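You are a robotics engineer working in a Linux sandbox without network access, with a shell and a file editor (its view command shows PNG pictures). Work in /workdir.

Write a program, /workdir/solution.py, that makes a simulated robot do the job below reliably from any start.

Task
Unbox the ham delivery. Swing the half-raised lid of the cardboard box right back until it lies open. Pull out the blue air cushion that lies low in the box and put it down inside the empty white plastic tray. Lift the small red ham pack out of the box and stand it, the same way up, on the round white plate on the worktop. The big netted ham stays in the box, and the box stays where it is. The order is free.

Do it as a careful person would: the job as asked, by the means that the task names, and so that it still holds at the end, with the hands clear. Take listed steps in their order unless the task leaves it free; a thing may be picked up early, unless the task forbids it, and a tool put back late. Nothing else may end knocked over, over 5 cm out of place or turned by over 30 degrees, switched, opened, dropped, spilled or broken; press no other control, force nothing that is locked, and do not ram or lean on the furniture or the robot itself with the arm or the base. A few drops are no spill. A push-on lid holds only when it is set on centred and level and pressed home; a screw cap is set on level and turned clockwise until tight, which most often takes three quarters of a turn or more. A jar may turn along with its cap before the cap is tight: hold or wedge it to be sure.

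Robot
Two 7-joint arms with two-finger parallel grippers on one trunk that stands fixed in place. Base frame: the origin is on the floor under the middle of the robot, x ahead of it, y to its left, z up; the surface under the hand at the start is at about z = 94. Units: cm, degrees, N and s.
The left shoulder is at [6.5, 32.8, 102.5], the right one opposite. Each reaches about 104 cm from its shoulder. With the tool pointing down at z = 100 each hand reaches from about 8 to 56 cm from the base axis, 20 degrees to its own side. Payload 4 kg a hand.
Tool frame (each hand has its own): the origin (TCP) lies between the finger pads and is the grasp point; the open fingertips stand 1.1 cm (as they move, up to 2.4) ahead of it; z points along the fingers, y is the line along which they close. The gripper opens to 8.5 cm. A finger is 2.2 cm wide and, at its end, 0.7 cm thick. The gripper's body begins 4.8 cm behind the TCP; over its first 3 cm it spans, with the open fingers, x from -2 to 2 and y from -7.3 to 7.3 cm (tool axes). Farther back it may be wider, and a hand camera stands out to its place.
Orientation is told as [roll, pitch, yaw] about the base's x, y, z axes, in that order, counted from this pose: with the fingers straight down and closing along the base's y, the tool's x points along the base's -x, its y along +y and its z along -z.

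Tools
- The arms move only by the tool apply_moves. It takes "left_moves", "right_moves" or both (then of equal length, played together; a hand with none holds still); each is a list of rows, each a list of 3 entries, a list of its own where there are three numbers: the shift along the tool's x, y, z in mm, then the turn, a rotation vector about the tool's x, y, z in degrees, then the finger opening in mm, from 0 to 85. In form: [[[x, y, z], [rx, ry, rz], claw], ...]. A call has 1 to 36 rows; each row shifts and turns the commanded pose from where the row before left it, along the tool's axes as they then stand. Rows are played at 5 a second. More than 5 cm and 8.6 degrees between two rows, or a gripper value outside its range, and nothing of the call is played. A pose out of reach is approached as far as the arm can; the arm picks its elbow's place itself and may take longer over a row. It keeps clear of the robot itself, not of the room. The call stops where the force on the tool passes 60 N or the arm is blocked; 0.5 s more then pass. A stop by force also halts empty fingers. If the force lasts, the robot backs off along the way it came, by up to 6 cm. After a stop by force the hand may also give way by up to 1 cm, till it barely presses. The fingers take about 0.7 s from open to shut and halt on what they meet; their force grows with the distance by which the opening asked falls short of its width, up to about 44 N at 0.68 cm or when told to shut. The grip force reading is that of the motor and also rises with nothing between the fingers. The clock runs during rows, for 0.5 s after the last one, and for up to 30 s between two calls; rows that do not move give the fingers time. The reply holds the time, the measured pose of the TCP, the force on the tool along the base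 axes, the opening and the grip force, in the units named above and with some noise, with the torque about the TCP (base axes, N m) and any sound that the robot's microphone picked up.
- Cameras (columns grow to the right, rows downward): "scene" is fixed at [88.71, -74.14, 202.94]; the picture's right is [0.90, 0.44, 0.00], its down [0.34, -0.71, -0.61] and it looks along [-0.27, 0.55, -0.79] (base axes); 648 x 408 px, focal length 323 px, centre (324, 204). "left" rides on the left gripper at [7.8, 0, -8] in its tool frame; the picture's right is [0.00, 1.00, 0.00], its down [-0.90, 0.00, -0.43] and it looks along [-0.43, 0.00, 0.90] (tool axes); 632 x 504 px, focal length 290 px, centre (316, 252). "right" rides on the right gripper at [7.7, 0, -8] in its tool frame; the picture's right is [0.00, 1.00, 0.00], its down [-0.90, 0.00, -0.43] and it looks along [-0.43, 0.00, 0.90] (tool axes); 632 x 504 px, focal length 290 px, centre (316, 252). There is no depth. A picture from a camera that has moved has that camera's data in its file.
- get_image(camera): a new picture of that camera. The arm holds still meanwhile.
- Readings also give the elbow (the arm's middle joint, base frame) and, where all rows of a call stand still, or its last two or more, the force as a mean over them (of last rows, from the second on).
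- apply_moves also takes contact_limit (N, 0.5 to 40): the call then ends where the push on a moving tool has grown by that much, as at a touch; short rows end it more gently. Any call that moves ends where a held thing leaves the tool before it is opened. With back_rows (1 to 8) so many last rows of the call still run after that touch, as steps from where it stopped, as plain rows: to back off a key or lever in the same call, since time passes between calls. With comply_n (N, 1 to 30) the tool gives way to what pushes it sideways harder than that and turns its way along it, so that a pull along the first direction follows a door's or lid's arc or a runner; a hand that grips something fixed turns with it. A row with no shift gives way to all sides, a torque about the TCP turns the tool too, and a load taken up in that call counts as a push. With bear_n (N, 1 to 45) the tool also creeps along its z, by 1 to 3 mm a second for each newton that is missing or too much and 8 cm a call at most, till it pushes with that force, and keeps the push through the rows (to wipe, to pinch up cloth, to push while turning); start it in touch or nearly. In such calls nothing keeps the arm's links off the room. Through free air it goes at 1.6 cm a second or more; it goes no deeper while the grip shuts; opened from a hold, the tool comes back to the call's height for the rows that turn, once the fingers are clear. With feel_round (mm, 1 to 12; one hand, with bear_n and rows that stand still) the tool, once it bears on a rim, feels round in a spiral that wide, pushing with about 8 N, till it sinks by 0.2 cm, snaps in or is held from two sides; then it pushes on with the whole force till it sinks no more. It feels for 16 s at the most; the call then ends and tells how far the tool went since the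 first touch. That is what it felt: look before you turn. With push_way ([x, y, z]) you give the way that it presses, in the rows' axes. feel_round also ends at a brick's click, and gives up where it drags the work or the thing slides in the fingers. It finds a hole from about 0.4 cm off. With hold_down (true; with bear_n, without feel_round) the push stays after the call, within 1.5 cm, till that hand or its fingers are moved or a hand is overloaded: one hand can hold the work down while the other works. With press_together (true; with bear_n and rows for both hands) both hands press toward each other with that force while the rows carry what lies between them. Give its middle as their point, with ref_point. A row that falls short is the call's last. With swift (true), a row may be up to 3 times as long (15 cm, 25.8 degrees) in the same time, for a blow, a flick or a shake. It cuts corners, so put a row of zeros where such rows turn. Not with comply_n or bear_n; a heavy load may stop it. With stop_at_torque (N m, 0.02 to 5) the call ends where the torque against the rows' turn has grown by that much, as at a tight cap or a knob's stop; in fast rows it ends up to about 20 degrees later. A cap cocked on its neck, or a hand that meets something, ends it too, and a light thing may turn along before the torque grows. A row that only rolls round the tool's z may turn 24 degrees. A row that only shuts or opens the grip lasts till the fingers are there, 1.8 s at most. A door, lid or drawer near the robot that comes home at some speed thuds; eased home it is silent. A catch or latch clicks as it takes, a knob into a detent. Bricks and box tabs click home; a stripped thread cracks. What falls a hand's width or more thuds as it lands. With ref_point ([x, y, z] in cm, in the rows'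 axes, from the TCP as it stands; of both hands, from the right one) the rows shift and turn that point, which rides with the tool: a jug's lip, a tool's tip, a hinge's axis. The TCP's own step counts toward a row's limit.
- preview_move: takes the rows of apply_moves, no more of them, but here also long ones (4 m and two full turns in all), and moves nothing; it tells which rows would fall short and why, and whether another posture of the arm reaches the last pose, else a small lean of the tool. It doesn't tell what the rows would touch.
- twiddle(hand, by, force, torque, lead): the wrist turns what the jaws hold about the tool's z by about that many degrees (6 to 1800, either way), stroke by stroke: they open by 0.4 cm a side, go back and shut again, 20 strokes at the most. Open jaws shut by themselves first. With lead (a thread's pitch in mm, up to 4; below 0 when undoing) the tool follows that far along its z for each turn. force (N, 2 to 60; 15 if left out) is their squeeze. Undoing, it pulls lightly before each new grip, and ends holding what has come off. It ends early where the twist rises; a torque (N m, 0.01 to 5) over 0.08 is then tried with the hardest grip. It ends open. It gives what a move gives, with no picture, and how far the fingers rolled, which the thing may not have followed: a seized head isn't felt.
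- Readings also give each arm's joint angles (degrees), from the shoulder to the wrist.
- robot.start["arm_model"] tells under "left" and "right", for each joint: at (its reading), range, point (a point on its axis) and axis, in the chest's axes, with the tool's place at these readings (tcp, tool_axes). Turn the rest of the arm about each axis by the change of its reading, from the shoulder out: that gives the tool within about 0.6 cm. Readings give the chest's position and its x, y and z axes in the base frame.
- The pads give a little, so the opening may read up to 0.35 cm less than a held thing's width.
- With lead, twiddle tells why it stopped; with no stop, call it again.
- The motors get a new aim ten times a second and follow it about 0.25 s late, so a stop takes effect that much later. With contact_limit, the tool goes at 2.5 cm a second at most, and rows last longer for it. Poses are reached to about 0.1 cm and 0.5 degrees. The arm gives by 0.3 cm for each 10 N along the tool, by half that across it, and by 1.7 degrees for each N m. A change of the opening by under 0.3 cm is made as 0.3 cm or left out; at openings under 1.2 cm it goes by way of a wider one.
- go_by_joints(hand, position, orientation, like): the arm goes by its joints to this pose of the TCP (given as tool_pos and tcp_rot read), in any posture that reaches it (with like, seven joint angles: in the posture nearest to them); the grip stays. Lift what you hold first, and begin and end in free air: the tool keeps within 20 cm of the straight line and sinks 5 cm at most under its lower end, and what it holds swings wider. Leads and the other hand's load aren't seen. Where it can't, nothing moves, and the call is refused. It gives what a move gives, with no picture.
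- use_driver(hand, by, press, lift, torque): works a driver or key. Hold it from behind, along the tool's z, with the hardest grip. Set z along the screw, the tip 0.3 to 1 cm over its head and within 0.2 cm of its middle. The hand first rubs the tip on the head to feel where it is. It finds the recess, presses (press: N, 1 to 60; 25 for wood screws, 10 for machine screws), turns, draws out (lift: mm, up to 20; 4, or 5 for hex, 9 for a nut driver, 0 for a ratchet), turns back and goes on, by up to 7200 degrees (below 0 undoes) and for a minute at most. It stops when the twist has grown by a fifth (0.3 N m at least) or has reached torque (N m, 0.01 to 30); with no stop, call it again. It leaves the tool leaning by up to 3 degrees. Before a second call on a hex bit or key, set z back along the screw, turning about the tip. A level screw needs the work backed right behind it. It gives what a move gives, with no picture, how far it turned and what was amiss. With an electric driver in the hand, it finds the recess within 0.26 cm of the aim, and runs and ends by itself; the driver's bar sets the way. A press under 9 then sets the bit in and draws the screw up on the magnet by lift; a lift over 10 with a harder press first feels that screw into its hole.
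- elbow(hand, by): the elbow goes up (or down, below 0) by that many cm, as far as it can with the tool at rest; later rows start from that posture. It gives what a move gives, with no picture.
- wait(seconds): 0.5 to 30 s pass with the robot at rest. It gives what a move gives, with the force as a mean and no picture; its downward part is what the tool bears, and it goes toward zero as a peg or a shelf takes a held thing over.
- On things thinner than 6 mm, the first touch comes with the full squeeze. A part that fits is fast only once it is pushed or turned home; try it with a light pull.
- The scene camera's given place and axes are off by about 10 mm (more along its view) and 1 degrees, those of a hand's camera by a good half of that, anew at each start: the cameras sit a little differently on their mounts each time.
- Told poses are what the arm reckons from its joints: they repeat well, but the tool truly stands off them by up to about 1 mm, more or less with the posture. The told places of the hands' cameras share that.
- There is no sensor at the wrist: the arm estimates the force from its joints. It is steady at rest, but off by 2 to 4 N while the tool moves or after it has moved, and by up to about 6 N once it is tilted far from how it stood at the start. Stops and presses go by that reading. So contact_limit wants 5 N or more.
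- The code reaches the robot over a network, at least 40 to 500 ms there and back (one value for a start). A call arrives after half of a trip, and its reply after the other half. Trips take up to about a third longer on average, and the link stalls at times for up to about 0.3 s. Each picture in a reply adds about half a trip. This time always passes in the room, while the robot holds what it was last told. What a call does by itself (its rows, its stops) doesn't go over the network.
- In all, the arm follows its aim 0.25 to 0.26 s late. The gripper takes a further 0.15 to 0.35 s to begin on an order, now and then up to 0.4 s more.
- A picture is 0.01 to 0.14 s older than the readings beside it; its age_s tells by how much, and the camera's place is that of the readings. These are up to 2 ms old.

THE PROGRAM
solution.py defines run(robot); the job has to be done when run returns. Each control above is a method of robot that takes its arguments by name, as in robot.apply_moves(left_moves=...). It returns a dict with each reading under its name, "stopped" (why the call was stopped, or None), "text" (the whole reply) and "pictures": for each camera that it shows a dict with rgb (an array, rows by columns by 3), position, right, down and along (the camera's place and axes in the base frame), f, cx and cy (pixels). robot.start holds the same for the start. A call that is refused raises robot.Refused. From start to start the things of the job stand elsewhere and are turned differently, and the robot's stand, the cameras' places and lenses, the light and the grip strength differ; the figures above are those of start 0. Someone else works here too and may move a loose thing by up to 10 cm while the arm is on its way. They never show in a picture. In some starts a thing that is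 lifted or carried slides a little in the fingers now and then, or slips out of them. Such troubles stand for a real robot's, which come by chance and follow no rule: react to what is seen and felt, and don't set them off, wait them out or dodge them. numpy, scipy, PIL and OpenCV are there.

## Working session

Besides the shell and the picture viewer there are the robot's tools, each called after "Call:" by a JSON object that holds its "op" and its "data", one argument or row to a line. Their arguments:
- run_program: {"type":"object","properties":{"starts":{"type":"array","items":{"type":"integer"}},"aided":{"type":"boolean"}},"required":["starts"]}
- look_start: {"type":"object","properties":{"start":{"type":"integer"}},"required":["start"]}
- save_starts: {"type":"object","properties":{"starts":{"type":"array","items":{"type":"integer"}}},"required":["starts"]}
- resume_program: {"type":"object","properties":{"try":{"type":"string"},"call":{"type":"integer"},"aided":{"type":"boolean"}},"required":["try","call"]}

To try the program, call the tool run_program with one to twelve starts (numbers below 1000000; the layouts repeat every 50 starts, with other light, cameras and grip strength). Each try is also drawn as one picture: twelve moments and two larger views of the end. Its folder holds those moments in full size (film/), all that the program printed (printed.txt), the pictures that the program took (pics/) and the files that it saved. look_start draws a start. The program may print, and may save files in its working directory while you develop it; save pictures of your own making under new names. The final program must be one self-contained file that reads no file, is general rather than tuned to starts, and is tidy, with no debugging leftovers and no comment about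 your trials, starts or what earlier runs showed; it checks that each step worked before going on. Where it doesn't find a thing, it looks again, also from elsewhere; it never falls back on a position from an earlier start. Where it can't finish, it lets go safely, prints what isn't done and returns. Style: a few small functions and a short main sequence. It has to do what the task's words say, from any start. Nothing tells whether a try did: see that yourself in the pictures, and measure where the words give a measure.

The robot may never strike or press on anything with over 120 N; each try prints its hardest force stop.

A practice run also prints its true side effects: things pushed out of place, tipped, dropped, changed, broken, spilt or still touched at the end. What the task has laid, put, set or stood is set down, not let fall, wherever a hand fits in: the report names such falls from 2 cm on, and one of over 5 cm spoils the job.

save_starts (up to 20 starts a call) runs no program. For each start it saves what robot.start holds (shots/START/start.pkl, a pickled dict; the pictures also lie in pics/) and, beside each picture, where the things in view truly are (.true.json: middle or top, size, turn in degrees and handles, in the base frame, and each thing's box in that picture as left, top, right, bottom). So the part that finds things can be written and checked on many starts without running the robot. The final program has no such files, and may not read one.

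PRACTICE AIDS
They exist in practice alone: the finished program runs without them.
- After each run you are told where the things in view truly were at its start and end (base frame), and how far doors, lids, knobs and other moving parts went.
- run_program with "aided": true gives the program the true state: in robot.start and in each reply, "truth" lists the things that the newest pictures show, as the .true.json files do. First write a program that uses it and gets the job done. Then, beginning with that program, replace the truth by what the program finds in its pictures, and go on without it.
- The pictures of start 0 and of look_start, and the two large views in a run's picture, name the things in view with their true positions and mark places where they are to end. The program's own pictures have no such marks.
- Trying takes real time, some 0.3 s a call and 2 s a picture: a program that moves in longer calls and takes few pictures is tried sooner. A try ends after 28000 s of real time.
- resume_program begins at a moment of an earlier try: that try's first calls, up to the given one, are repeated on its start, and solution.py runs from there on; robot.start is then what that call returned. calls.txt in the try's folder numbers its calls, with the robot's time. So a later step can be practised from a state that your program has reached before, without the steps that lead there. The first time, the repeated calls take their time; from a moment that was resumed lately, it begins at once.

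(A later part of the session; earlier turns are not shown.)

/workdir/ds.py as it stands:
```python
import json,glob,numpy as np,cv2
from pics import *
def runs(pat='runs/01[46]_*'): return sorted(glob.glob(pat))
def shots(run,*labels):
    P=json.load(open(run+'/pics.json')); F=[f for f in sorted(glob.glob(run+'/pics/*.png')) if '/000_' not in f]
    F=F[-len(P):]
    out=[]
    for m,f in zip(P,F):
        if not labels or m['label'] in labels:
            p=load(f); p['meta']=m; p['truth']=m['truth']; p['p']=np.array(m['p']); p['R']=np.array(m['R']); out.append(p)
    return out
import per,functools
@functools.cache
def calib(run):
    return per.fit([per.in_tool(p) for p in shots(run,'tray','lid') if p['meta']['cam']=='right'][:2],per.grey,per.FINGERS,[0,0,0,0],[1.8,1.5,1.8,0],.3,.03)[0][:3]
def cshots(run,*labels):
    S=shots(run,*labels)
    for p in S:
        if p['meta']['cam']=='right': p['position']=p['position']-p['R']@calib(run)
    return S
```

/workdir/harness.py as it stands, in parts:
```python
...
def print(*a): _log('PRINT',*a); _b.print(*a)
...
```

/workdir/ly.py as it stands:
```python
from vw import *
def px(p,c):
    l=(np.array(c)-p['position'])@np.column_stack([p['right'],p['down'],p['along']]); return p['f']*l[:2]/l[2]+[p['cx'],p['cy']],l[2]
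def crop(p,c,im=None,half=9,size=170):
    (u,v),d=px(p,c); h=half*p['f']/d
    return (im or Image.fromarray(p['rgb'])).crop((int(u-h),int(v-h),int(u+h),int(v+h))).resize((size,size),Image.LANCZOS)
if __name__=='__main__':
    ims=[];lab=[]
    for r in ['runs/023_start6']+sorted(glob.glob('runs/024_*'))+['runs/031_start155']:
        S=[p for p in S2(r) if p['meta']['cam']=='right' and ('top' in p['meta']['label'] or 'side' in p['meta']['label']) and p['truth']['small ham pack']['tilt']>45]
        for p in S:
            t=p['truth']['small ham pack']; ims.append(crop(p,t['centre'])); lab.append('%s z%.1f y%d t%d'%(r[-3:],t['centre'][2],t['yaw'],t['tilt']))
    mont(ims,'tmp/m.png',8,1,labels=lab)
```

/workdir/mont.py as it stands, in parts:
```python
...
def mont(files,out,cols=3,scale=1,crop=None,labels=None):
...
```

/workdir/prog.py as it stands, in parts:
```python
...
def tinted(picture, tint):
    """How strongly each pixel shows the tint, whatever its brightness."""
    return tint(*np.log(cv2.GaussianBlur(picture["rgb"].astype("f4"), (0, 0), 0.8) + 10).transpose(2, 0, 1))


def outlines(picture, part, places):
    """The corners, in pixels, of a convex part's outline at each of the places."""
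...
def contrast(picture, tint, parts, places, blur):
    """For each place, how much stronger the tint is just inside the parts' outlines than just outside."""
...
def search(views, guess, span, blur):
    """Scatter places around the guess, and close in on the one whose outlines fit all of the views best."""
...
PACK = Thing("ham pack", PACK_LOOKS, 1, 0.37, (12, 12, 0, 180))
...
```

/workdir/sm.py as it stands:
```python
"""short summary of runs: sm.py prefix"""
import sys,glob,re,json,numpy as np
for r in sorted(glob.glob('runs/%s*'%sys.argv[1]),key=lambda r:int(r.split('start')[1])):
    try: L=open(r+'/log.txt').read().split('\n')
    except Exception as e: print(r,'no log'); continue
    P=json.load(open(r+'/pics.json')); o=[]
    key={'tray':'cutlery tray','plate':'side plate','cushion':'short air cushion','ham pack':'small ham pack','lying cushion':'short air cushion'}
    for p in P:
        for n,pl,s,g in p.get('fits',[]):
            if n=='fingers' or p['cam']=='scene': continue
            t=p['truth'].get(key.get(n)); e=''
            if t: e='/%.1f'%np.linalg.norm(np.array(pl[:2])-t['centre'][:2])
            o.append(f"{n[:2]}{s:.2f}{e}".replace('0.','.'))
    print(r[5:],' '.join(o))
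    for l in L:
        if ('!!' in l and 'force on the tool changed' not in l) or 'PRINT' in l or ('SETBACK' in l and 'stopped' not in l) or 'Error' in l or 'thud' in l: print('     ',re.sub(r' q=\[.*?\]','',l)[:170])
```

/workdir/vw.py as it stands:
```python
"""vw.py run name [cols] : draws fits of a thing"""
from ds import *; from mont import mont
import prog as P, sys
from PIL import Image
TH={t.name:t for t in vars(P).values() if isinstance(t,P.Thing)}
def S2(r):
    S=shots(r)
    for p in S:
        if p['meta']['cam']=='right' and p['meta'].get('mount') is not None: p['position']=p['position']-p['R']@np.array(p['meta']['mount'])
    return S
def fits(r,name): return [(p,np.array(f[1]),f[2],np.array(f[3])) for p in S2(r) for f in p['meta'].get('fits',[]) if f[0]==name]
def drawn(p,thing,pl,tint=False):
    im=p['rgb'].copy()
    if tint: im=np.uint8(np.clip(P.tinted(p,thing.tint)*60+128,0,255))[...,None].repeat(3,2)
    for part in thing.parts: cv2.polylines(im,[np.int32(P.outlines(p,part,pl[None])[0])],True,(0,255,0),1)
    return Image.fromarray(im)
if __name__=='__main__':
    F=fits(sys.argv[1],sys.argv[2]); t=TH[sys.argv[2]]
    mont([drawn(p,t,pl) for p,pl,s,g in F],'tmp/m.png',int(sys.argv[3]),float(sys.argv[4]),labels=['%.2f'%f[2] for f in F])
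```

Call:
{"op": "run_program", "data": {
  "starts": [168,211,213,214,215,216,217,218,219,118,119,69]
}}

```text
start 168: the program ran to its end; ended at 139 s after 59 calls; force stops 0; side effects: none; picture: runs/046_start168/film.png
truly, at the start (base frame, cm): box lid middle [81.8, -3.4, 123.2], turned to 70.6 degrees (shut 0.0, open 197.0); small ham pack middle [71.8, -23.6, 100.0], turned 90.0 degrees; side plate middle [38.1, -20.6, 95.0], turned -1.0 degrees; short air cushion middle [55.0, -13.5, 100.1]; cutlery tray middle [51.3, -47.1, 96.0], turned -2.0 degrees; far side flap middle [49.8, -8.7, 120.8], turned to 19.5 degrees (shut 0.0, open 80.0); far tuck tab middle [48.8, -15.8, 139.3], turned to 24.0 degrees (shut 0.0, open 80.0)
truly, at the end (base frame, cm): box lid middle [81.8, 16.6, 103.6], turned to 198.3 degrees (shut 0.0, open 197.0); small ham pack middle [37.6, -20.7, 100.2], turned 105.0 degrees; side plate middle [38.1, -20.6, 95.0], turned -1.0 degrees; short air cushion middle [54.8, -44.8, 97.7]; cutlery tray middle [51.3, -47.1, 96.0], turned -2.0 degrees; far tuck tab middle [48.8, 36.8, 103.7], turned to 24.0 degrees (shut 0.0, open 80.0); far side flap middle [49.8, 18.0, 109.3], turned to 19.5 degrees (shut 0.0, open 80.0)
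truly, parts that move: box lid turns from 0 (shut) to 197 (open) degrees: 70.6 at the start, 70.6 to 198.3 on the way, 198.3 at the end; far side flap turns from 0 (shut) to 80 (open) degrees: 19.5 at the start, 19.5 to 19.5 on the way, 19.5 at the end; far tuck tab turns from 0 (shut) to 80 (open) degrees: 24 at the start, 24 to 24 on the way, 24 at the end; front flap turns from 90 (shut) to 21 (open) degrees: 22 at the start, 22 to 22 on the way, 22 at the end

start 211: the program ran to its end; ended at 142 s after 55 calls; force stops 0; side effects: none; picture: runs/046_start211/film.png
truly, at the start (base frame, cm): box lid middle [81.8, 1.6, 123.2], turned to 70.6 degrees (shut 0.0, open 197.0); small ham pack middle [71.8, -18.6, 100.0], turned 90.0 degrees; side plate middle [35.8, -12.2, 95.0], turned 85.0 degrees; short air cushion middle [55.0, -8.5, 100.1]; cutlery tray middle [56.0, -42.0, 96.0], turned -180.0 degrees; far side flap middle [49.8, -3.7, 120.8], turned to 19.5 degrees (shut 0.0, open 80.0); far tuck tab middle [48.8, -10.8, 139.3], turned to 24.0 degrees (shut 0.0, open 80.0)
truly, at the end (base frame, cm): box lid middle [81.8, 21.6, 103.6], turned to 198.3 degrees (shut 0.0, open 197.0); small ham pack middle [36.4, -12.2, 100.2], turned 102.0 degrees; side plate middle [35.8, -12.2, 95.0], turned 85.0 degrees; short air cushion middle [60.5, -39.7, 97.3]; cutlery tray middle [56.0, -42.0, 96.0], turned -180.0 degrees; far tuck tab middle [48.8, 41.8, 103.7], turned to 24.0 degrees (shut 0.0, open 80.0); far side flap middle [49.8, 23.0, 109.3], turned to 19.5 degrees (shut 0.0, open 80.0)
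truly, parts that move: box lid turns from 0 (shut) to 197 (open) degrees: 70.6 at the start, 70.6 to 198.3 on the way, 198.3 at the end; far side flap turns from 0 (shut) to 80 (open) degrees: 19.5 at the start, 19.5 to 19.5 on the way, 19.5 at the end; far tuck tab turns from 0 (shut) to 80 (open) degrees: 24 at the start, 24 to 24 on the way, 24 at the end; front flap turns from 90 (shut) to 21 (open) degrees: 22 at the start, 22 to 22 on the way, 22 at the end

start 213: the program ran to its end; ended at 129 s after 55 calls; force stops 0; side effects: none; picture: runs/046_start213/film.png
truly, at the start (base frame, cm): box lid middle [81.8, 6.6, 123.2], turned to 70.6 degrees (shut 0.0, open 197.0); small ham pack middle [71.8, -13.6, 100.0], turned 90.0 degrees; side plate middle [36.0, -8.8, 95.0], turned 3.0 degrees; short air cushion middle [55.0, -3.5, 100.1]; cutlery tray middle [51.6, -36.5, 96.0], turned -1.0 degrees; far side flap middle [49.8, 1.3, 120.8], turned to 19.5 degrees (shut 0.0, open 80.0); far tuck tab middle [48.8, -5.8, 139.3], turned to 24.0 degrees (shut 0.0, open 80.0)
truly, at the end (base frame, cm): box lid middle [81.8, 26.6, 103.6], turned to 198.3 degrees (shut 0.0, open 197.0); small ham pack middle [35.6, -8.9, 100.2], turned 106.0 degrees; side plate middle [36.0, -8.8, 95.0], turned 3.0 degrees; short air cushion middle [56.1, -34.3, 97.3]; cutlery tray middle [51.6, -36.5, 96.0], turned -1.0 degrees; far tuck tab middle [48.8, 46.8, 103.7], turned to 24.0 degrees (shut 0.0, open 80.0); far side flap middle [49.8, 28.0, 109.3], turned to 19.5 degrees (shut 0.0, open 80.0)
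truly, parts that move: box lid turns from 0 (shut) to 197 (open) degrees: 70.6 at the start, 70.6 to 198.3 on the way, 198.3 at the end; far side flap turns from 0 (shut) to 80 (open) degrees: 19.5 at the start, 19.5 to 19.5 on the way, 19.5 at the end; far tuck tab turns from 0 (shut) to 80 (open) degrees: 24 at the start, 24 to 24 on the way, 24 at the end; front flap turns from 90 (shut) to 21 (open) degrees: 22 at the start, 22 to 22 on the way, 22 at the end

start 214: the program ran to its end; ended at 135 s after 57 calls; force stops 0; side effects: none; picture: runs/046_start214/film.png
truly, at the start (base frame, cm): box lid middle [81.8, -3.4, 123.2], turned to 70.6 degrees (shut 0.0, open 197.0); small ham pack middle [71.8, -23.6, 100.0], turned 90.0 degrees; side plate middle [36.8, -21.9, 95.0], turned 98.0 degrees; short air cushion middle [55.0, -13.5, 100.1]; cutlery tray middle [53.1, -54.2, 96.0], turned -3.0 degrees; far side flap middle [49.8, -8.7, 120.8], turned to 19.5 degrees (shut 0.0, open 80.0); far tuck tab middle [48.8, -15.8, 139.3], turned to 24.0 degrees (shut 0.0, open 80.0)
truly, at the end (base frame, cm): box lid middle [81.8, 16.6, 103.6], turned to 198.3 degrees (shut 0.0, open 197.0); small ham pack middle [37.1, -22.3, 100.2], turned 101.0 degrees; side plate middle [36.8, -21.9, 95.0], turned 98.0 degrees; short air cushion middle [56.5, -51.3, 97.8]; cutlery tray middle [53.1, -54.2, 96.0], turned -3.0 degrees; far tuck tab middle [48.8, 36.8, 103.7], turned to 24.0 degrees (shut 0.0, open 80.0); far side flap middle [49.8, 18.0, 109.3], turned to 19.5 degrees (shut 0.0, open 80.0)
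truly, parts that move: box lid turns from 0 (shut) to 197 (open) degrees: 70.6 at the start, 70.6 to 198.3 on the way, 198.3 at the end; far side flap turns from 0 (shut) to 80 (open) degrees: 19.5 at the start, 19.5 to 19.5 on the way, 19.5 at the end; far tuck tab turns from 0 (shut) to 80 (open) degrees: 24 at the start, 24 to 24 on the way, 24 at the end; front flap turns from 90 (shut) to 21 (open) degrees: 22 at the start, 22 to 22 on the way, 22 at the end

start 215: the program ran to its end; ended at 130 s after 57 calls; force stops 0; side effects: none; picture: runs/046_start215/film.png
truly, at the start (base frame, cm): box lid middle [81.8, -3.4, 123.2], turned to 70.6 degrees (shut 0.0, open 197.0); small ham pack middle [71.8, -23.6, 100.0], turned 90.0 degrees; side plate middle [35.5, -5.5, 95.0], turned -165.0 degrees; short air cushion middle [55.0, -13.5, 100.1]; cutlery tray middle [56.0, -47.0, 96.0], turned -180.0 degrees; far side flap middle [49.8, -8.7, 120.8], turned to 19.5 degrees (shut 0.0, open 80.0); far tuck tab middle [48.8, -15.8, 139.3], turned to 24.0 degrees (shut 0.0, open 80.0)
truly, at the end (base frame, cm): box lid middle [81.8, 16.6, 103.6], turned to 198.3 degrees (shut 0.0, open 197.0); small ham pack middle [35.7, -5.4, 100.2], turned 106.0 degrees; side plate middle [35.5, -5.5, 95.0], turned -165.0 degrees; short air cushion middle [60.4, -43.6, 97.3]; cutlery tray middle [56.0, -47.0, 96.0], turned -180.0 degrees; far tuck tab middle [48.8, 36.8, 103.7], turned to 24.0 degrees (shut 0.0, open 80.0); far side flap middle [49.8, 18.0, 109.3], turned to 19.5 degrees (shut 0.0, open 80.0)
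truly, parts that move: box lid turns from 0 (shut) to 197 (open) degrees: 70.6 at the start, 70.6 to 198.3 on the way, 198.3 at the end; far side flap turns from 0 (shut) to 80 (open) degrees: 19.5 at the start, 19.5 to 19.5 on the way, 19.5 at the end; far tuck tab turns from 0 (shut) to 80 (open) degrees: 24 at the start, 24 to 24 on the way, 24 at the end; front flap turns from 90 (shut) to 21 (open) degrees: 22 at the start, 22 to 22 on the way, 22 at the end

start 216: the program ran to its end; ended at 151 s after 55 calls; force stops 0; side effects: none; picture: runs/046_start216/film.png
truly, at the start (base frame, cm): box lid middle [86.8, -3.4, 123.2], turned to 70.6 degrees (shut 0.0, open 197.0); small ham pack middle [76.8, -23.6, 100.0], turned 90.0 degrees; side plate middle [40.4, -10.9, 95.0], turned -8.0 degrees; short air cushion middle [60.0, -13.5, 100.1]; cutlery tray middle [47.2, -45.5, 96.0], turned -5.0 degrees; far side flap middle [54.8, -8.7, 120.8], turned to 19.5 degrees (shut 0.0, open 80.0); far tuck tab middle [53.8, -15.8, 139.3], turned to 24.0 degrees (shut 0.0, open 80.0)
truly, at the end (base frame, cm): box lid middle [86.8, 16.6, 103.6], turned to 198.3 degrees (shut 0.0, open 197.0); small ham pack middle [40.2, -10.9, 100.2], turned 104.0 degrees; side plate middle [40.4, -10.9, 95.0], turned -8.0 degrees; short air cushion middle [51.7, -43.1, 97.4]; cutlery tray middle [47.2, -45.5, 96.0], turned -5.0 degrees; far tuck tab middle [53.8, 36.8, 103.7], turned to 24.0 degrees (shut 0.0, open 80.0); far side flap middle [54.8, 18.0, 109.3], turned to 19.5 degrees (shut 0.0, open 80.0)
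truly, parts that move: box lid turns from 0 (shut) to 197 (open) degrees: 70.6 at the start, 70.6 to 198.3 on the way, 198.3 at the end; far side flap turns from 0 (shut) to 80 (open) degrees: 19.5 at the start, 19.5 to 19.5 on the way, 19.5 at the end; far tuck tab turns from 0 (shut) to 80 (open) degrees: 24 at the start, 24 to 24 on the way, 24 at the end; front flap turns from 90 (shut) to 21 (open) degrees: 22 at the start, 22 to 22 on the way, 22 at the end

start 217: the program ran to its end; ended at 162 s after 57 calls; force stops 0; side effects: none; picture: runs/046_start217/film.png
truly, at the start (base frame, cm): box lid middle [81.8, 1.6, 123.2], turned to 70.6 degrees (shut 0.0, open 197.0); small ham pack middle [71.8, -18.6, 100.0], turned 90.0 degrees; side plate middle [39.0, -16.4, 95.0], turned -90.0 degrees; short air cushion middle [55.0, -8.5, 100.1]; cutlery tray middle [56.5, -44.9, 96.0], turned 0.0 degrees; far side flap middle [49.8, -3.7, 120.8], turned to 19.5 degrees (shut 0.0, open 80.0); far tuck tab middle [48.8, -10.8, 139.3], turned to 24.0 degrees (shut 0.0, open 80.0)
truly, at the end (base frame, cm): box lid middle [81.8, 21.6, 103.6], turned to 198.3 degrees (shut 0.0, open 197.0); small ham pack middle [38.2, -16.4, 100.2], turned 105.0 degrees; side plate middle [39.0, -16.4, 95.0], turned -90.0 degrees; short air cushion middle [61.0, -42.4, 97.3]; cutlery tray middle [56.5, -44.9, 96.0], turned 0.0 degrees; far tuck tab middle [48.8, 41.8, 103.7], turned to 24.0 degrees (shut 0.0, open 80.0); far side flap middle [49.8, 23.0, 109.3], turned to 19.5 degrees (shut 0.0, open 80.0)
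truly, parts that move: box lid turns from 0 (shut) to 197 (open) degrees: 70.6 at the start, 70.6 to 198.3 on the way, 198.3 at the end; far side flap turns from 0 (shut) to 80 (open) degrees: 19.5 at the start, 19.5 to 19.5 on the way, 19.5 at the end; far tuck tab turns from 0 (shut) to 80 (open) degrees: 24 at the start, 24 to 24 on the way, 24 at the end; front flap turns from 90 (shut) to 21 (open) degrees: 22 at the start, 22 to 22 on the way, 22 at the end

start 218: the program ran to its end; ended at 189 s after 76 calls; force stops 0; side effects: ham tip tipped; picture: runs/046_start218/film.png
truly, at the start (base frame, cm): box lid middle [81.8, -3.4, 123.2], turned to 70.6 degrees (shut 0.0, open 197.0); small ham pack middle [71.8, -23.6, 100.0], turned 90.0 degrees; side plate middle [38.1, -20.6, 95.0], turned -1.0 degrees; short air cushion middle [55.0, -13.5, 100.1]; cutlery tray middle [51.3, -47.1, 96.0], turned -2.0 degrees; far side flap middle [49.8, -8.7, 120.8], turned to 19.5 degrees (shut 0.0, open 80.0); far tuck tab middle [48.8, -15.8, 139.3], turned to 24.0 degrees (shut 0.0, open 80.0)
truly, at the end (base frame, cm): box lid middle [81.8, 16.6, 103.6], turned to 198.2 degrees (shut 0.0, open 197.0); small ham pack middle [37.6, -20.3, 98.1], turned -160.0 degrees; side plate middle [38.1, -20.6, 95.0], turned -1.0 degrees; short air cushion middle [54.8, -44.5, 97.7]; cutlery tray middle [51.3, -47.1, 96.0], turned -2.0 degrees; far tuck tab middle [48.8, 36.8, 103.7], turned to 24.0 degrees (shut 0.0, open 80.0); far side flap middle [49.8, 18.0, 109.3], turned to 19.5 degrees (shut 0.0, open 80.0)
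truly, parts that move: box lid turns from 0 (shut) to 197 (open) degrees: 70.6 at the start, 70.6 to 198.3 on the way, 198.2 at the end; far side flap turns from 0 (shut) to 80 (open) degrees: 19.5 at the start, 19.5 to 19.5 on the way, 19.5 at the end; far tuck tab turns from 0 (shut) to 80 (open) degrees: 24 at the start, 24 to 24 on the way, 24 at the end; front flap turns from 90 (shut) to 21 (open) degrees: 22 at the start, 22 to 22 on the way, 22 at the end

start 219: the program ran to its end; ended at 141 s after 57 calls; force stops 0; side effects: none; picture: runs/046_start219/film.png
truly, at the start (base frame, cm): box lid middle [81.8, -3.4, 123.2], turned to 70.6 degrees (shut 0.0, open 197.0); small ham pack middle [71.8, -23.6, 100.0], turned 90.0 degrees; side plate middle [38.4, -2.8, 95.0], turned 90.0 degrees; short air cushion middle [55.0, -13.5, 100.1]; cutlery tray middle [48.7, -51.1, 96.0], turned -10.0 degrees; far side flap middle [49.8, -8.7, 120.8], turned to 19.5 degrees (shut 0.0, open 80.0); far tuck tab middle [48.8, -15.8, 139.3], turned to 24.0 degrees (shut 0.0, open 80.0)
truly, at the end (base frame, cm): box lid middle [81.8, 16.6, 103.6], turned to 198.3 degrees (shut 0.0, open 197.0); small ham pack middle [38.0, -2.4, 100.2], turned 104.0 degrees; side plate middle [38.4, -2.8, 95.0], turned 89.0 degrees; short air cushion middle [53.6, -49.0, 97.4]; cutlery tray middle [48.7, -51.1, 96.0], turned -10.0 degrees; far tuck tab middle [48.8, 36.8, 103.7], turned to 24.0 degrees (shut 0.0, open 80.0); far side flap middle [49.8, 18.0, 109.3], turned to 19.5 degrees (shut 0.0, open 80.0)
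truly, parts that move: box lid turns from 0 (shut) to 197 (open) degrees: 70.6 at the start, 70.6 to 198.3 on the way, 198.3 at the end; far side flap turns from 0 (shut) to 80 (open) degrees: 19.5 at the start, 19.5 to 19.5 on the way, 19.5 at the end; far tuck tab turns from 0 (shut) to 80 (open) degrees: 24 at the start, 24 to 24 on the way, 24 at the end; front flap turns from 90 (shut) to 21 (open) degrees: 22 at the start, 22 to 22 on the way, 22 at the end

start 118: the program ran to its end; ended at 154 s after 61 calls; force stops 0; side effects: none; picture: runs/046_start118/film.png
truly, at the start (base frame, cm): box lid middle [81.8, -3.4, 123.2], turned to 70.6 degrees (shut 0.0, open 197.0); small ham pack middle [71.8, -23.6, 100.0], turned 90.0 degrees; side plate middle [38.1, -20.6, 95.0], turned -1.0 degrees; short air cushion middle [55.0, -13.5, 100.1]; cutlery tray middle [51.3, -47.1, 96.0], turned -2.0 degrees; far side flap middle [49.8, -8.7, 120.8], turned to 19.5 degrees (shut 0.0, open 80.0); far tuck tab middle [48.8, -15.8, 139.3], turned to 24.0 degrees (shut 0.0, open 80.0)
truly, at the end (base frame, cm): box lid middle [81.8, 16.6, 103.6], turned to 198.3 degrees (shut 0.0, open 197.0); small ham pack middle [37.5, -20.4, 100.2], turned 105.0 degrees; side plate middle [38.1, -20.6, 95.0], turned -1.0 degrees; short air cushion middle [55.8, -45.1, 97.4]; cutlery tray middle [51.3, -47.1, 96.0], turned -2.0 degrees; far tuck tab middle [48.8, 36.8, 103.7], turned to 24.0 degrees (shut 0.0, open 80.0); far side flap middle [49.8, 18.0, 109.3], turned to 19.5 degrees (shut 0.0, open 80.0)
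truly, parts that move: box lid turns from 0 (shut) to 197 (open) degrees: 70.6 at the start, 70.6 to 198.3 on the way, 198.3 at the end; far side flap turns from 0 (shut) to 80 (open) degrees: 19.5 at the start, 19.5 to 19.5 on the way, 19.5 at the end; far tuck tab turns from 0 (shut) to 80 (open) degrees: 24 at the start, 24 to 24 on the way, 24 at the end; front flap turns from 90 (shut) to 21 (open) degrees: 22 at the start, 22 to 22 on the way, 22 at the end

start 119: the program ran to its end; ended at 142 s after 57 calls; force stops 0; side effects: none; picture: runs/046_start119/film.png
truly, at the start (base frame, cm): box lid middle [81.8, -3.4, 123.2], turned to 70.6 degrees (shut 0.0, open 197.0); small ham pack middle [71.8, -23.6, 100.0], turned 90.0 degrees; side plate middle [38.4, -2.8, 95.0], turned 90.0 degrees; short air cushion middle [55.0, -13.5, 100.1]; cutlery tray middle [48.7, -51.1, 96.0], turned -10.0 degrees; far side flap middle [49.8, -8.7, 120.8], turned to 19.5 degrees (shut 0.0, open 80.0); far tuck tab middle [48.8, -15.8, 139.3], turned to 24.0 degrees (shut 0.0, open 80.0)
truly, at the end (base frame, cm): box lid middle [81.8, 16.6, 103.6], turned to 198.3 degrees (shut 0.0, open 197.0); small ham pack middle [38.4, -2.9, 100.2], turned 101.0 degrees; side plate middle [38.4, -2.8, 95.0], turned 90.0 degrees; short air cushion middle [53.6, -49.3, 97.3]; cutlery tray middle [48.7, -51.1, 96.0], turned -10.0 degrees; far tuck tab middle [48.8, 36.8, 103.7], turned to 24.0 degrees (shut 0.0, open 80.0); far side flap middle [49.8, 18.0, 109.3], turned to 19.5 degrees (shut 0.0, open 80.0)
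truly, parts that move: box lid turns from 0 (shut) to 197 (open) degrees: 70.6 at the start, 70.6 to 198.3 on the way, 198.3 at the end; far side flap turns from 0 (shut) to 80 (open) degrees: 19.5 at the start, 19.5 to 19.5 on the way, 19.5 at the end; far tuck tab turns from 0 (shut) to 80 (open) degrees: 24 at the start, 24 to 24 on the way, 24 at the end; front flap turns from 90 (shut) to 21 (open) degrees: 22 at the start, 22 to 22 on the way, 22 at the end

start 69: the program ran to its end; ended at 160 s after 57 calls; force stops 0; side effects: none; picture: runs/046_start69/film.png
truly, at the start (base frame, cm): box lid middle [81.8, -3.4, 123.2], turned to 70.6 degrees (shut 0.0, open 197.0); small ham pack middle [71.8, -23.6, 100.0], turned 90.0 degrees; side plate middle [38.4, -2.8, 95.0], turned 90.0 degrees; short air cushion middle [55.0, -13.5, 100.1]; cutlery tray middle [48.7, -51.1, 96.0], turned -10.0 degrees; far side flap middle [49.8, -8.7, 120.8], turned to 19.5 degrees (shut 0.0, open 80.0); far tuck tab middle [48.8, -15.8, 139.3], turned to 24.0 degrees (shut 0.0, open 80.0)
truly, at the end (base frame, cm): box lid middle [81.8, 16.6, 103.6], turned to 198.3 degrees (shut 0.0, open 197.0); small ham pack middle [38.3, -2.9, 100.2], turned 102.0 degrees; side plate middle [38.4, -2.8, 95.0], turned 90.0 degrees; short air cushion middle [51.9, -49.0, 98.0]; cutlery tray middle [48.7, -51.1, 96.0], turned -11.0 degrees; far tuck tab middle [48.8, 36.8, 103.7], turned to 24.0 degrees (shut 0.0, open 80.0); far side flap middle [49.8, 18.0, 109.3], turned to 19.5 degrees (shut 0.0, open 80.0)
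truly, parts that move: box lid turns from 0 (shut) to 197 (open) degrees: 70.6 at the start, 70.6 to 198.3 on the way, 198.3 at the end; far side flap turns from 0 (shut) to 80 (open) degrees: 19.5 at the start, 19.5 to 19.5 on the way, 19.5 at the end; far tuck tab turns from 0 (shut) to 80 (open) degrees: 24 at the start, 24 to 24 on the way, 24 at the end; front flap turns from 90 (shut) to 21 (open) degrees: 22 at the start, 22 to 22 on the way, 22 at the end
```

```bash
cd /workdir && python sm.py 046; sed -n '/ham pack/,$p' runs/046_start218/log.txt | sed 's/ q=\[.*\]//' | cut -c1-190; cat runs/046_start218/printed.txt
```

```text
046_start69 bo.63 op.45 tr.95 cu.68 cu.70 tr.85 tr.95 pl.91 pl.92 ha.67 ha.58 pl.87 pl.91 ha.53
046_start118 bo.68 bo.65 op.51 tr.85 tr.94 cu.66 cu.65 tr.82 tr.93 pl.92 pl.92 ha.70 ha.62 pl.78 pl.91 ha.53
046_start119 bo.58 op.46 tr.98 cu.66 cu.65 tr.80 tr.96 pl.93 pl.93 ha.68 ha.65 pl.83 pl.93 ha.57
046_start168 bo.42 bo.59 op.48 tr.96 cu.64 cu.66 tr.84 tr.96 pl.91 pl.93 ha.68 ha.56 pl.92 pl.92 ha.54
046_start211 bo.63 op.48 tr.87 cu.70 cu.68 tr.72 tr.88 pl.75 ha.68 ha.66 pl.67 pl.79 ha.56
046_start213 bo.66 op.47 tr.94 cu.65 cu.67 tr.85 tr.95 pl.83 ha.68 ha.59 pl.68 pl.79 ha.56
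046_start214 bo.70 op.51 tr.90 cu.69 cu.67 tr.77 tr.89 pl.88 pl.84 ha.64 ha.60 pl.69 pl.82 ha.55
046_start215 bo.54 op.48 tr.86 cu.67 cu.65 tr.73 tr.87 pl.73 pl.76 ha.65 ha.67 pl.63 pl.75 ha.59
046_start216 bo.68 op.43 tr.78 cu.66 cu.68 tr.75 tr.78 pl.78 ha.64 ha.56 pl.64 pl.75 ha.53
046_start217 bo.62 op.44 tr.89 cu.67 cu.66 tr.73 tr.87 pl.90 pl.90 ha.62 ha.58 pl.85 pl.91 ha.55
046_start218 bo.65 op.48 tr.90 cu.68 cu.65 tr.76 tr.83 pl.90 pl.88 ha.68 ha.65 pl.89 pl.88 ha.64 ha.65 ha.64 pl.76 pl.85 ha.41
      t=117.1 r p=[70.1, -23.0, 112.0] e=10.0 r=[8.0, -3.0, -90.0] F=[0.8, -0.7, -1.0] gap=6.29 gf=0.0 !! stopped in row 8 (right hand): the held thing left the tool; the comma
046_start219 bo.67 op.52 tr.93 cu.67 cu.67 tr.82 tr.93 pl.84 pl.83 ha.66 ha.60 pl.80 pl.81 ha.58
   FIT #12 ham pack [71.78, -23.59, 94.4, -0.13, 0.0] s=0.68 guess=[69.6, -21.5, 94.4, -0.8, 0.0] 3.7s 
t=103.6 r p=[71.0, -22.9, 112.2] e=0.1 r=[11.0, -2.0, -91.0] F=[-0.1, 0.3, -0.5] gap=8.48 gf=0.0 
   FIT #13 ham pack [71.95, -23.51, 94.4, 0.53, 0.0] s=0.65 guess=[71.8, -23.6, 94.4, -0.1, 0.0] 3.2s 
t=109.1 r p=[71.6, -23.2, 107.1] e=0.2 r=[6.0, -4.0, -90.0] F=[-0.1, -0.9, -1.6] gap=8.48 gf=0.1 
t=112.2 r p=[71.8, -23.6, 101.4] e=0.1 r=[3.0, -4.0, -90.0] F=[0.4, 0.2, -0.3] gap=8.48 gf=0.0 
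t=114.4 grip 62 gap=7.04 F=[-0.2, 0.3, 0.0]
   SETBACK stopped in row 8 (right hand): the held thing left the tool; the commanded pose is now the measured one
t=117.1 r p=[70.1, -23.0, 112.0] e=10.0 r=[8.0, -3.0, -90.0] F=[0.8, -0.7, -1.0] gap=6.29 gf=0.0 !! stopped in row 8 (right hand): the held thing left the tool; the comma
t=119.2 grip 85 gap=8.48 F=[0.7, -1.1, -0.8]
t=121.6 r p=[69.2, -22.7, 118.0] e=0.1 r=[14.0, -2.0, -90.0] F=[0.4, -0.1, -0.1] gap=8.48 gf=0.1 
t=123.7 r p=[69.2, -22.6, 121.1] e=0.1 r=[18.0, -2.0, -90.0] F=[0.3, 0.0, -0.1] gap=8.48 gf=0.0 
t=125.2 grip 85 gap=8.48 F=[0.3, -0.1, 0.0]
t=128.8 home right
t=132.1 r p=[40.2, -14.2, 124.7] e=0.2 r=[-0.0, 10.0, -90.0] F=[0.8, 0.9, -1.4] gap=8.48 gf=0.1 
   FIT #14 plate [38.18, -20.07, 94.0, 0.0, 0.0] s=0.89 guess=[40.0, -10.0, 94.0, 0.0, 0.0] 0.2s 
t=134.3 r p=[38.2, -24.3, 124.7] e=0.1 r=[0.0, 10.0, -90.0] F=[-0.6, 0.8, 0.1] gap=8.48 gf=0.1 
   FIT #15 plate [38.27, -20.04, 94.0, 0.0, 0.0] s=0.88 guess=[38.2, -20.1, 94.0, 0.0, 0.0] 0.2s 
t=137.8 r p=[64.0, -26.6, 123.8] e=0.2 r=[12.0, 12.0, -88.0] F=[0.3, 0.3, -0.3] gap=8.48 gf=0.0 
   FIT #16 ham pack [70.08, -17.64, 94.4, -17.51, 1.0] s=0.64 guess=[69.6, -21.5, 94.4, -0.8, 0.0] 3.9s 
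t=143.2 r p=[64.0, -23.4, 123.8] e=0.1 r=[13.0, 12.0, -88.0] F=[0.1, -0.5, -0.6] gap=8.48 gf=0.0 
   FIT #17 ham pack [70.02, -17.69, 94.4, -17.05, 1.0] s=0.65 guess=[70.1, -17.6, 94.4, -17.5, 1.0] 3.8s 
t=149.7 r p=[70.6, -18.7, 110.2] e=0.2 r=[4.0, 9.0, -106.0] F=[-0.6, 0.1, -0.3] gap=8.48 gf=0.2 
   FIT #18 ham pack [69.96, -17.79, 94.4, -16.54, 1.0] s=0.64 guess=[70.0, -17.7, 94.4, -17.1, 1.0] 3.8s 
t=155.4 r p=[70.4, -18.2, 104.8] e=0.3 r=[-1.0, 7.0, -107.0] F=[0.6, 0.8, 0.6] gap=8.48 gf=0.0 
t=158.6 r p=[70.0, -17.8, 99.1] e=0.0 r=[-5.0, 4.0, -107.0] F=[0.7, 0.0, -0.6] gap=8.48 gf=0.1 
t=161.0 grip 62 gap=7.04 F=[1.6, 1.1, -0.4]
t=165.0 r p=[64.8, -21.5, 121.0] e=0.1 r=[7.0, 11.0, -105.0] F=[0.8, 0.4, -4.7] gap=7.04 gf=24.6 
t=168.3 r p=[38.2, -31.0, 121.0] e=0.1 r=[0.0, -0.0, -90.0] F=[0.3, 1.6, -4.3] gap=7.0 gf=23.9 
   FIT #19 plate [38.35, -20.06, 94.0, 0.0, 0.0] s=0.76 guess=[38.3, -20.0, 94.0, 0.0, 0.0] 0.2s 
t=170.4 r p=[38.4, -20.0, 121.0] e=0.1 r=[-8.0, 4.0, -76.0] F=[0.5, -0.2, -5.1] gap=7.0 gf=24.4 
t=173.3 r p=[38.1, -20.0, 105.3] e=0.1 r=[-9.0, 4.0, -76.0] F=[0.3, -0.7, -4.3] gap=7.0 gf=24.3 
   SETBACK stopped in row 17 (right hand): the force on the tool changed by as much as was asked; the commanded pose now lies on the row's line, as far along as the tool got
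t=177.4 r p=[38.1, -20.1, 99.8] e=2.5 r=[-9.0, 4.0, -76.0] F=[0.4, -0.5, -3.2] gap=7.0 gf=23.9 !! stopped in row 17 (right hand): the force on the tool changed by as mu
   SETBACK stopped in row 2 (right hand): the force on the tool changed by as much as was asked; the commanded pose now lies on the row's line, as far along as the tool got
t=178.6 r p=[38.1, -20.1, 99.8] e=2.5 r=[-9.0, 4.0, -76.0] F=[0.2, -0.1, -3.5] gap=7.0 gf=24.0 !! stopped in row 2 (right hand): the force on the tool changed by as muc
t=180.6 grip 85 gap=8.53 F=[0.4, 0.4, -1.3]
t=182.7 r p=[39.1, -20.2, 105.7] e=0.1 r=[-9.0, 4.0, -76.0] F=[0.9, 0.9, -0.4] gap=8.53 gf=0.1 
t=185.6 r p=[39.1, -20.3, 121.0] e=0.1 r=[-7.0, 4.0, -76.0] F=[0.4, 1.1, -1.1] gap=8.53 gf=0.1 
t=187.0 r p=[38.4, -24.2, 124.7] e=0.1 r=[0.0, 10.0, -90.0] F=[1.2, -0.9, -1.1] gap=8.53 gf=0.0 
   FIT #20 plate [38.28, -20.02, 94.0, 0.0, 0.0] s=0.85 guess=[38.3, -20.0, 94.0, 0.0, 0.0] 0.1s 
t=188.4 r p=[38.2, -24.2, 124.7] e=0.1 r=[-0.0, 10.0, -90.0] F=[1.6, -0.2, -0.8] gap=8.53 gf=0.0 
   FIT #21 ham pack [38.2, -19.05, 94.6, 9.92, 0.0] s=0.41 guess=[38.3, -20.0, 94.6, 0.0, 0.0] 2.9s 
```

View /workdir/runs/046_start218/film.png

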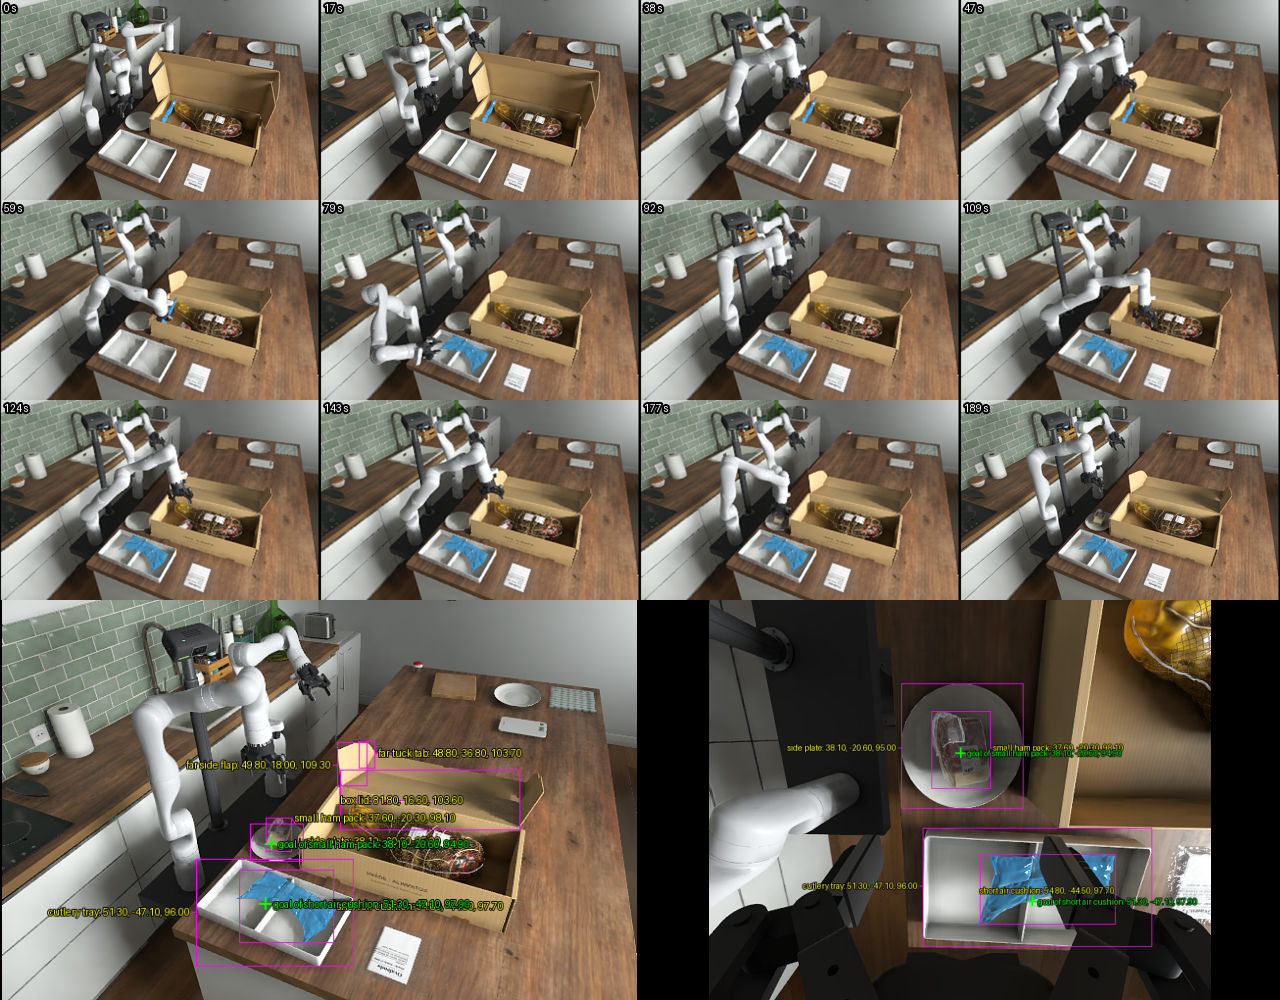

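```bash
cd /workdir && cat dr.py; cat lab.py; cat evl.py; ls runs/046_start218/pics | tail -8
```

```text
from vw import *
def draw(p,only=None):
    im=p['rgb'].copy(); n,s='',0
    for n,pl,s,g in p['meta'].get('fits',[]):
        if n=='fingers': continue
        t=P.BOX if n=='box' else TH[n]
        for parts in t.looks[int(pl[4])].values():
            for part in parts: cv2.polylines(im,[np.int32(P.outlines(p,part,np.array([pl[:4]]))[0])],True,(0,255,0),2)
    return Image.fromarray(im),'%s %.2f'%(n,s)
if __name__=='__main__':
    S=S2('runs/'+sys.argv[1]); I=eval(sys.argv[2]); D=[draw(S[i]) for i in I]
    mont([d[0] for d in D],'tmp/m.png',int(sys.argv[3]),float(sys.argv[4]),labels=['%d %s'%(i,d[1]) for i,d in zip(I,D)])
"""labelled pack views: (picture, place[5], label, run)"""
from ly import *
import pickle,os
OFF=[90,185,-70,0,180]
def build():
    out=[]
    hand={'023_start6':4,'024_start100':4,'024_start101':3,'024_start102':1,'024_start103':3,'024_start104':3,'024_start105':3,'031_start155':1}
    for r in sorted(glob.glob('runs/0[2-9]*')):
        n=r[5:]
        if not os.path.exists(r+'/pics.json'): continue
        M=json.load(open(r+'/pics.json'))
        if n not in hand and not any('rest' in m for m in M): continue
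        for p in S2(r):
            m=p['meta']; t=p['truth'].get('small ham pack')
            if m['cam']!='right' or not m['label'] or not t or m['label'] in('held','turned') or m['gap']<8.3: continue
            rest=m.get('rest',hand.get(n) if t['tilt']>45 else 0)
            if (t['tilt']>45)!=(rest>0) or 20<t['tilt']<70: continue
            yaw=P.wrapped(t['yaw']-OFF[rest]); c=t['centre']
            (u,v),d=px(p,c)
            if not(20<u<610 and 20<v<480): continue
            out.append((dict((k,p[k]) for k in('rgb','position','right','down','along','f','cx','cy')),np.array([*c[:2],94.4 if c[0]>50 else 94.6,yaw,rest]),m['label'],n,t))
    pickle.dump(out,open('tmp/lab.pkl','wb')); return out
def get(): return pickle.load(open('tmp/lab.pkl','rb'))
if __name__=='__main__':
    L=build(); print([sum(l[1][4]==k for l in L) for k in range(5)])
from lab import *
import sys
from multiprocessing import Pool
L=get()
def extra():
    if os.path.exists('tmp/up.pkl'): return pickle.load(open('tmp/up.pkl','rb'))
    out=[]
    for r in sorted(glob.glob('runs/020_*')+glob.glob('runs/030_*')+glob.glob('runs/025_*')):
        if r[-3:] in('155','109','112','113'): continue
        for p,pl,s,g in fits(r,'ham pack'):
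            if s>.3: out.append((dict((k,p[k]) for k in('rgb','position','right','down','along','f','cx','cy')),np.append(pl[:4],0),'run',r[5:],None))
    pickle.dump(out,open('tmp/up.pkl','wb')); return out
L+=extra()
LOOKS=P.PACK.looks
if len(sys.argv)>1: LOOKS=P.PACK.looks
def one(i):
    p,pl,*_=L[i]; g=pl[:4]+np.array([*np.random.default_rng(i).uniform(-5,5,2),0,0]); g[2]=94.4; g[3]=0
    return [P.search([(p,P.tinted(p,t),parts) for t,parts in look.items()],g,P.PACK.span,1) for look in LOOKS]
def report(R):
    for k in range(5):
        I=[i for i in range(len(L)) if L[i][1][4]==k]; S=np.array([[r[1] for r in R[i]] for i in I]); 
        E=np.array([[*P.seen_from(L[i][1],R[i][k][0][:3])[:2],P.wrapped(R[i][k][0][3]-L[i][1][3])] for i in I]); ok=abs(E[:,2])<90
        print(k,len(I),'own',np.percentile(S[:,k],[0,10,50]).round(2),'others med',np.median(S,0).round(2),'wrong',np.bincount(S.argmax(1),minlength=5),'margin',np.percentile(S[:,k]-np.delete(S,k,1).max(1),[0,5,20,50]).round(2),'flip',(~ok).sum(),'err mean',E[ok].mean(0).round(1),'p90',np.percentile(abs(E[ok]),90,0).round(1),'max',abs(E[ok]).max(0).round(1))
if __name__=='__main__':
    cv2.setNumThreads(1)
    with Pool(2) as pool: R=pool.map(one,range(len(L)),4)
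    pickle.dump(R,open('tmp/evl.pkl','wb')); report(R)
078_right.json
078_right.png
086_right.json
086_right.png
097_right.json
097_right.png
099_right.json
099_right.png
```

```bash
cd /workdir && cat vw.py | head -40; cat > y1.py <<'EOF'
from vw import *
S=S2('runs/046_start218'); p=S[21]
print(p['meta'].get('mount'))
g=np.array([38.3,-20,94.6,0])
ims=[]
for k,look in enumerate(P.PACK.looks):
    v=[(p,P.tinted(p,t),parts) for t,parts in look.items()]
    pl,s=P.search(v,g,P.PACK.span,1); print(k,pl.round(1),round(s,2),[P.contrast(*w,pl[None],.05).round(2) for w in v])
    im=p['rgb'].copy()
    for parts in look.values():
        for part in parts: cv2.polylines(im,[np.int32(P.outlines(p,part,pl[None])[0])],True,(0,255,0),1)
    ims.append(im)
f=lambda im:Image.fromarray(np.clip(im[70:270,215:415]*1.8,0,255).astype('u1'))
t=lambda tint:Image.fromarray(cv2.normalize(P.tinted(p,tint)[70:270,215:415],None,0,255,cv2.NORM_MINMAX).astype('u1')).convert('RGB')
mont([f(p['rgb']),t(P.red),t(P.cream)]+[f(i) for i in ims],'tmp/m.png',4,1.6)
EOF
python y1.py
```

```text
"""vw.py run name [cols] : draws fits of a thing"""
from ds import *; from mont import mont
import prog as P, sys
from PIL import Image
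TH={t.name:t for t in vars(P).values() if isinstance(t,P.Thing)}
def S2(r):
    S=shots(r)
    for p in S:
        if p['meta']['cam']=='right' and p['meta'].get('mount') is not None: p['position']=p['position']-p['R']@np.array(p['meta']['mount'])
    return S
def fits(r,name): return [(p,np.array(f[1]),f[2],np.array(f[3])) for p in S2(r) for f in p['meta'].get('fits',[]) if f[0]==name]
def drawn(p,thing,pl,tint=False):
    im=p['rgb'].copy()
    if tint: im=np.uint8(np.clip(P.tinted(p,thing.tint)*60+128,0,255))[...,None].repeat(3,2)
    for part in thing.parts: cv2.polylines(im,[np.int32(P.outlines(p,part,pl[None])[0])],True,(0,255,0),1)
    return Image.fromarray(im)
if __name__=='__main__':
    F=fits(sys.argv[1],sys.argv[2]); t=TH[sys.argv[2]]
    mont([drawn(p,t,pl) for p,pl,s,g in F],'tmp/m.png',int(sys.argv[3]),float(sys.argv[4]),labels=['%.2f'%f[2] for f in F])
[-0.2963423211714119, 0.08246029933511283, 1.1392989307188177]
0 [ 38.2 -19.   94.6   9.7] 0.41 [array([0.41], dtype=float32)]
1 [ 38.  -20.3  94.6  13.7] 0.4 [array([0.45], dtype=float32), array([0.36], dtype=float32)]
2 [ 37.9 -24.   94.6 -16.6] 0.36 [array([0.28], dtype=float32), array([0.47], dtype=float32)]
3 [  36.1  -17.3   94.6 -127.1] 0.3 [array([0.22], dtype=float32), array([0.41], dtype=float32)]
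4 [ 39.3 -23.7  94.6   6.7] 0.31 [array([0.23], dtype=float32), array([0.43], dtype=float32)]
```

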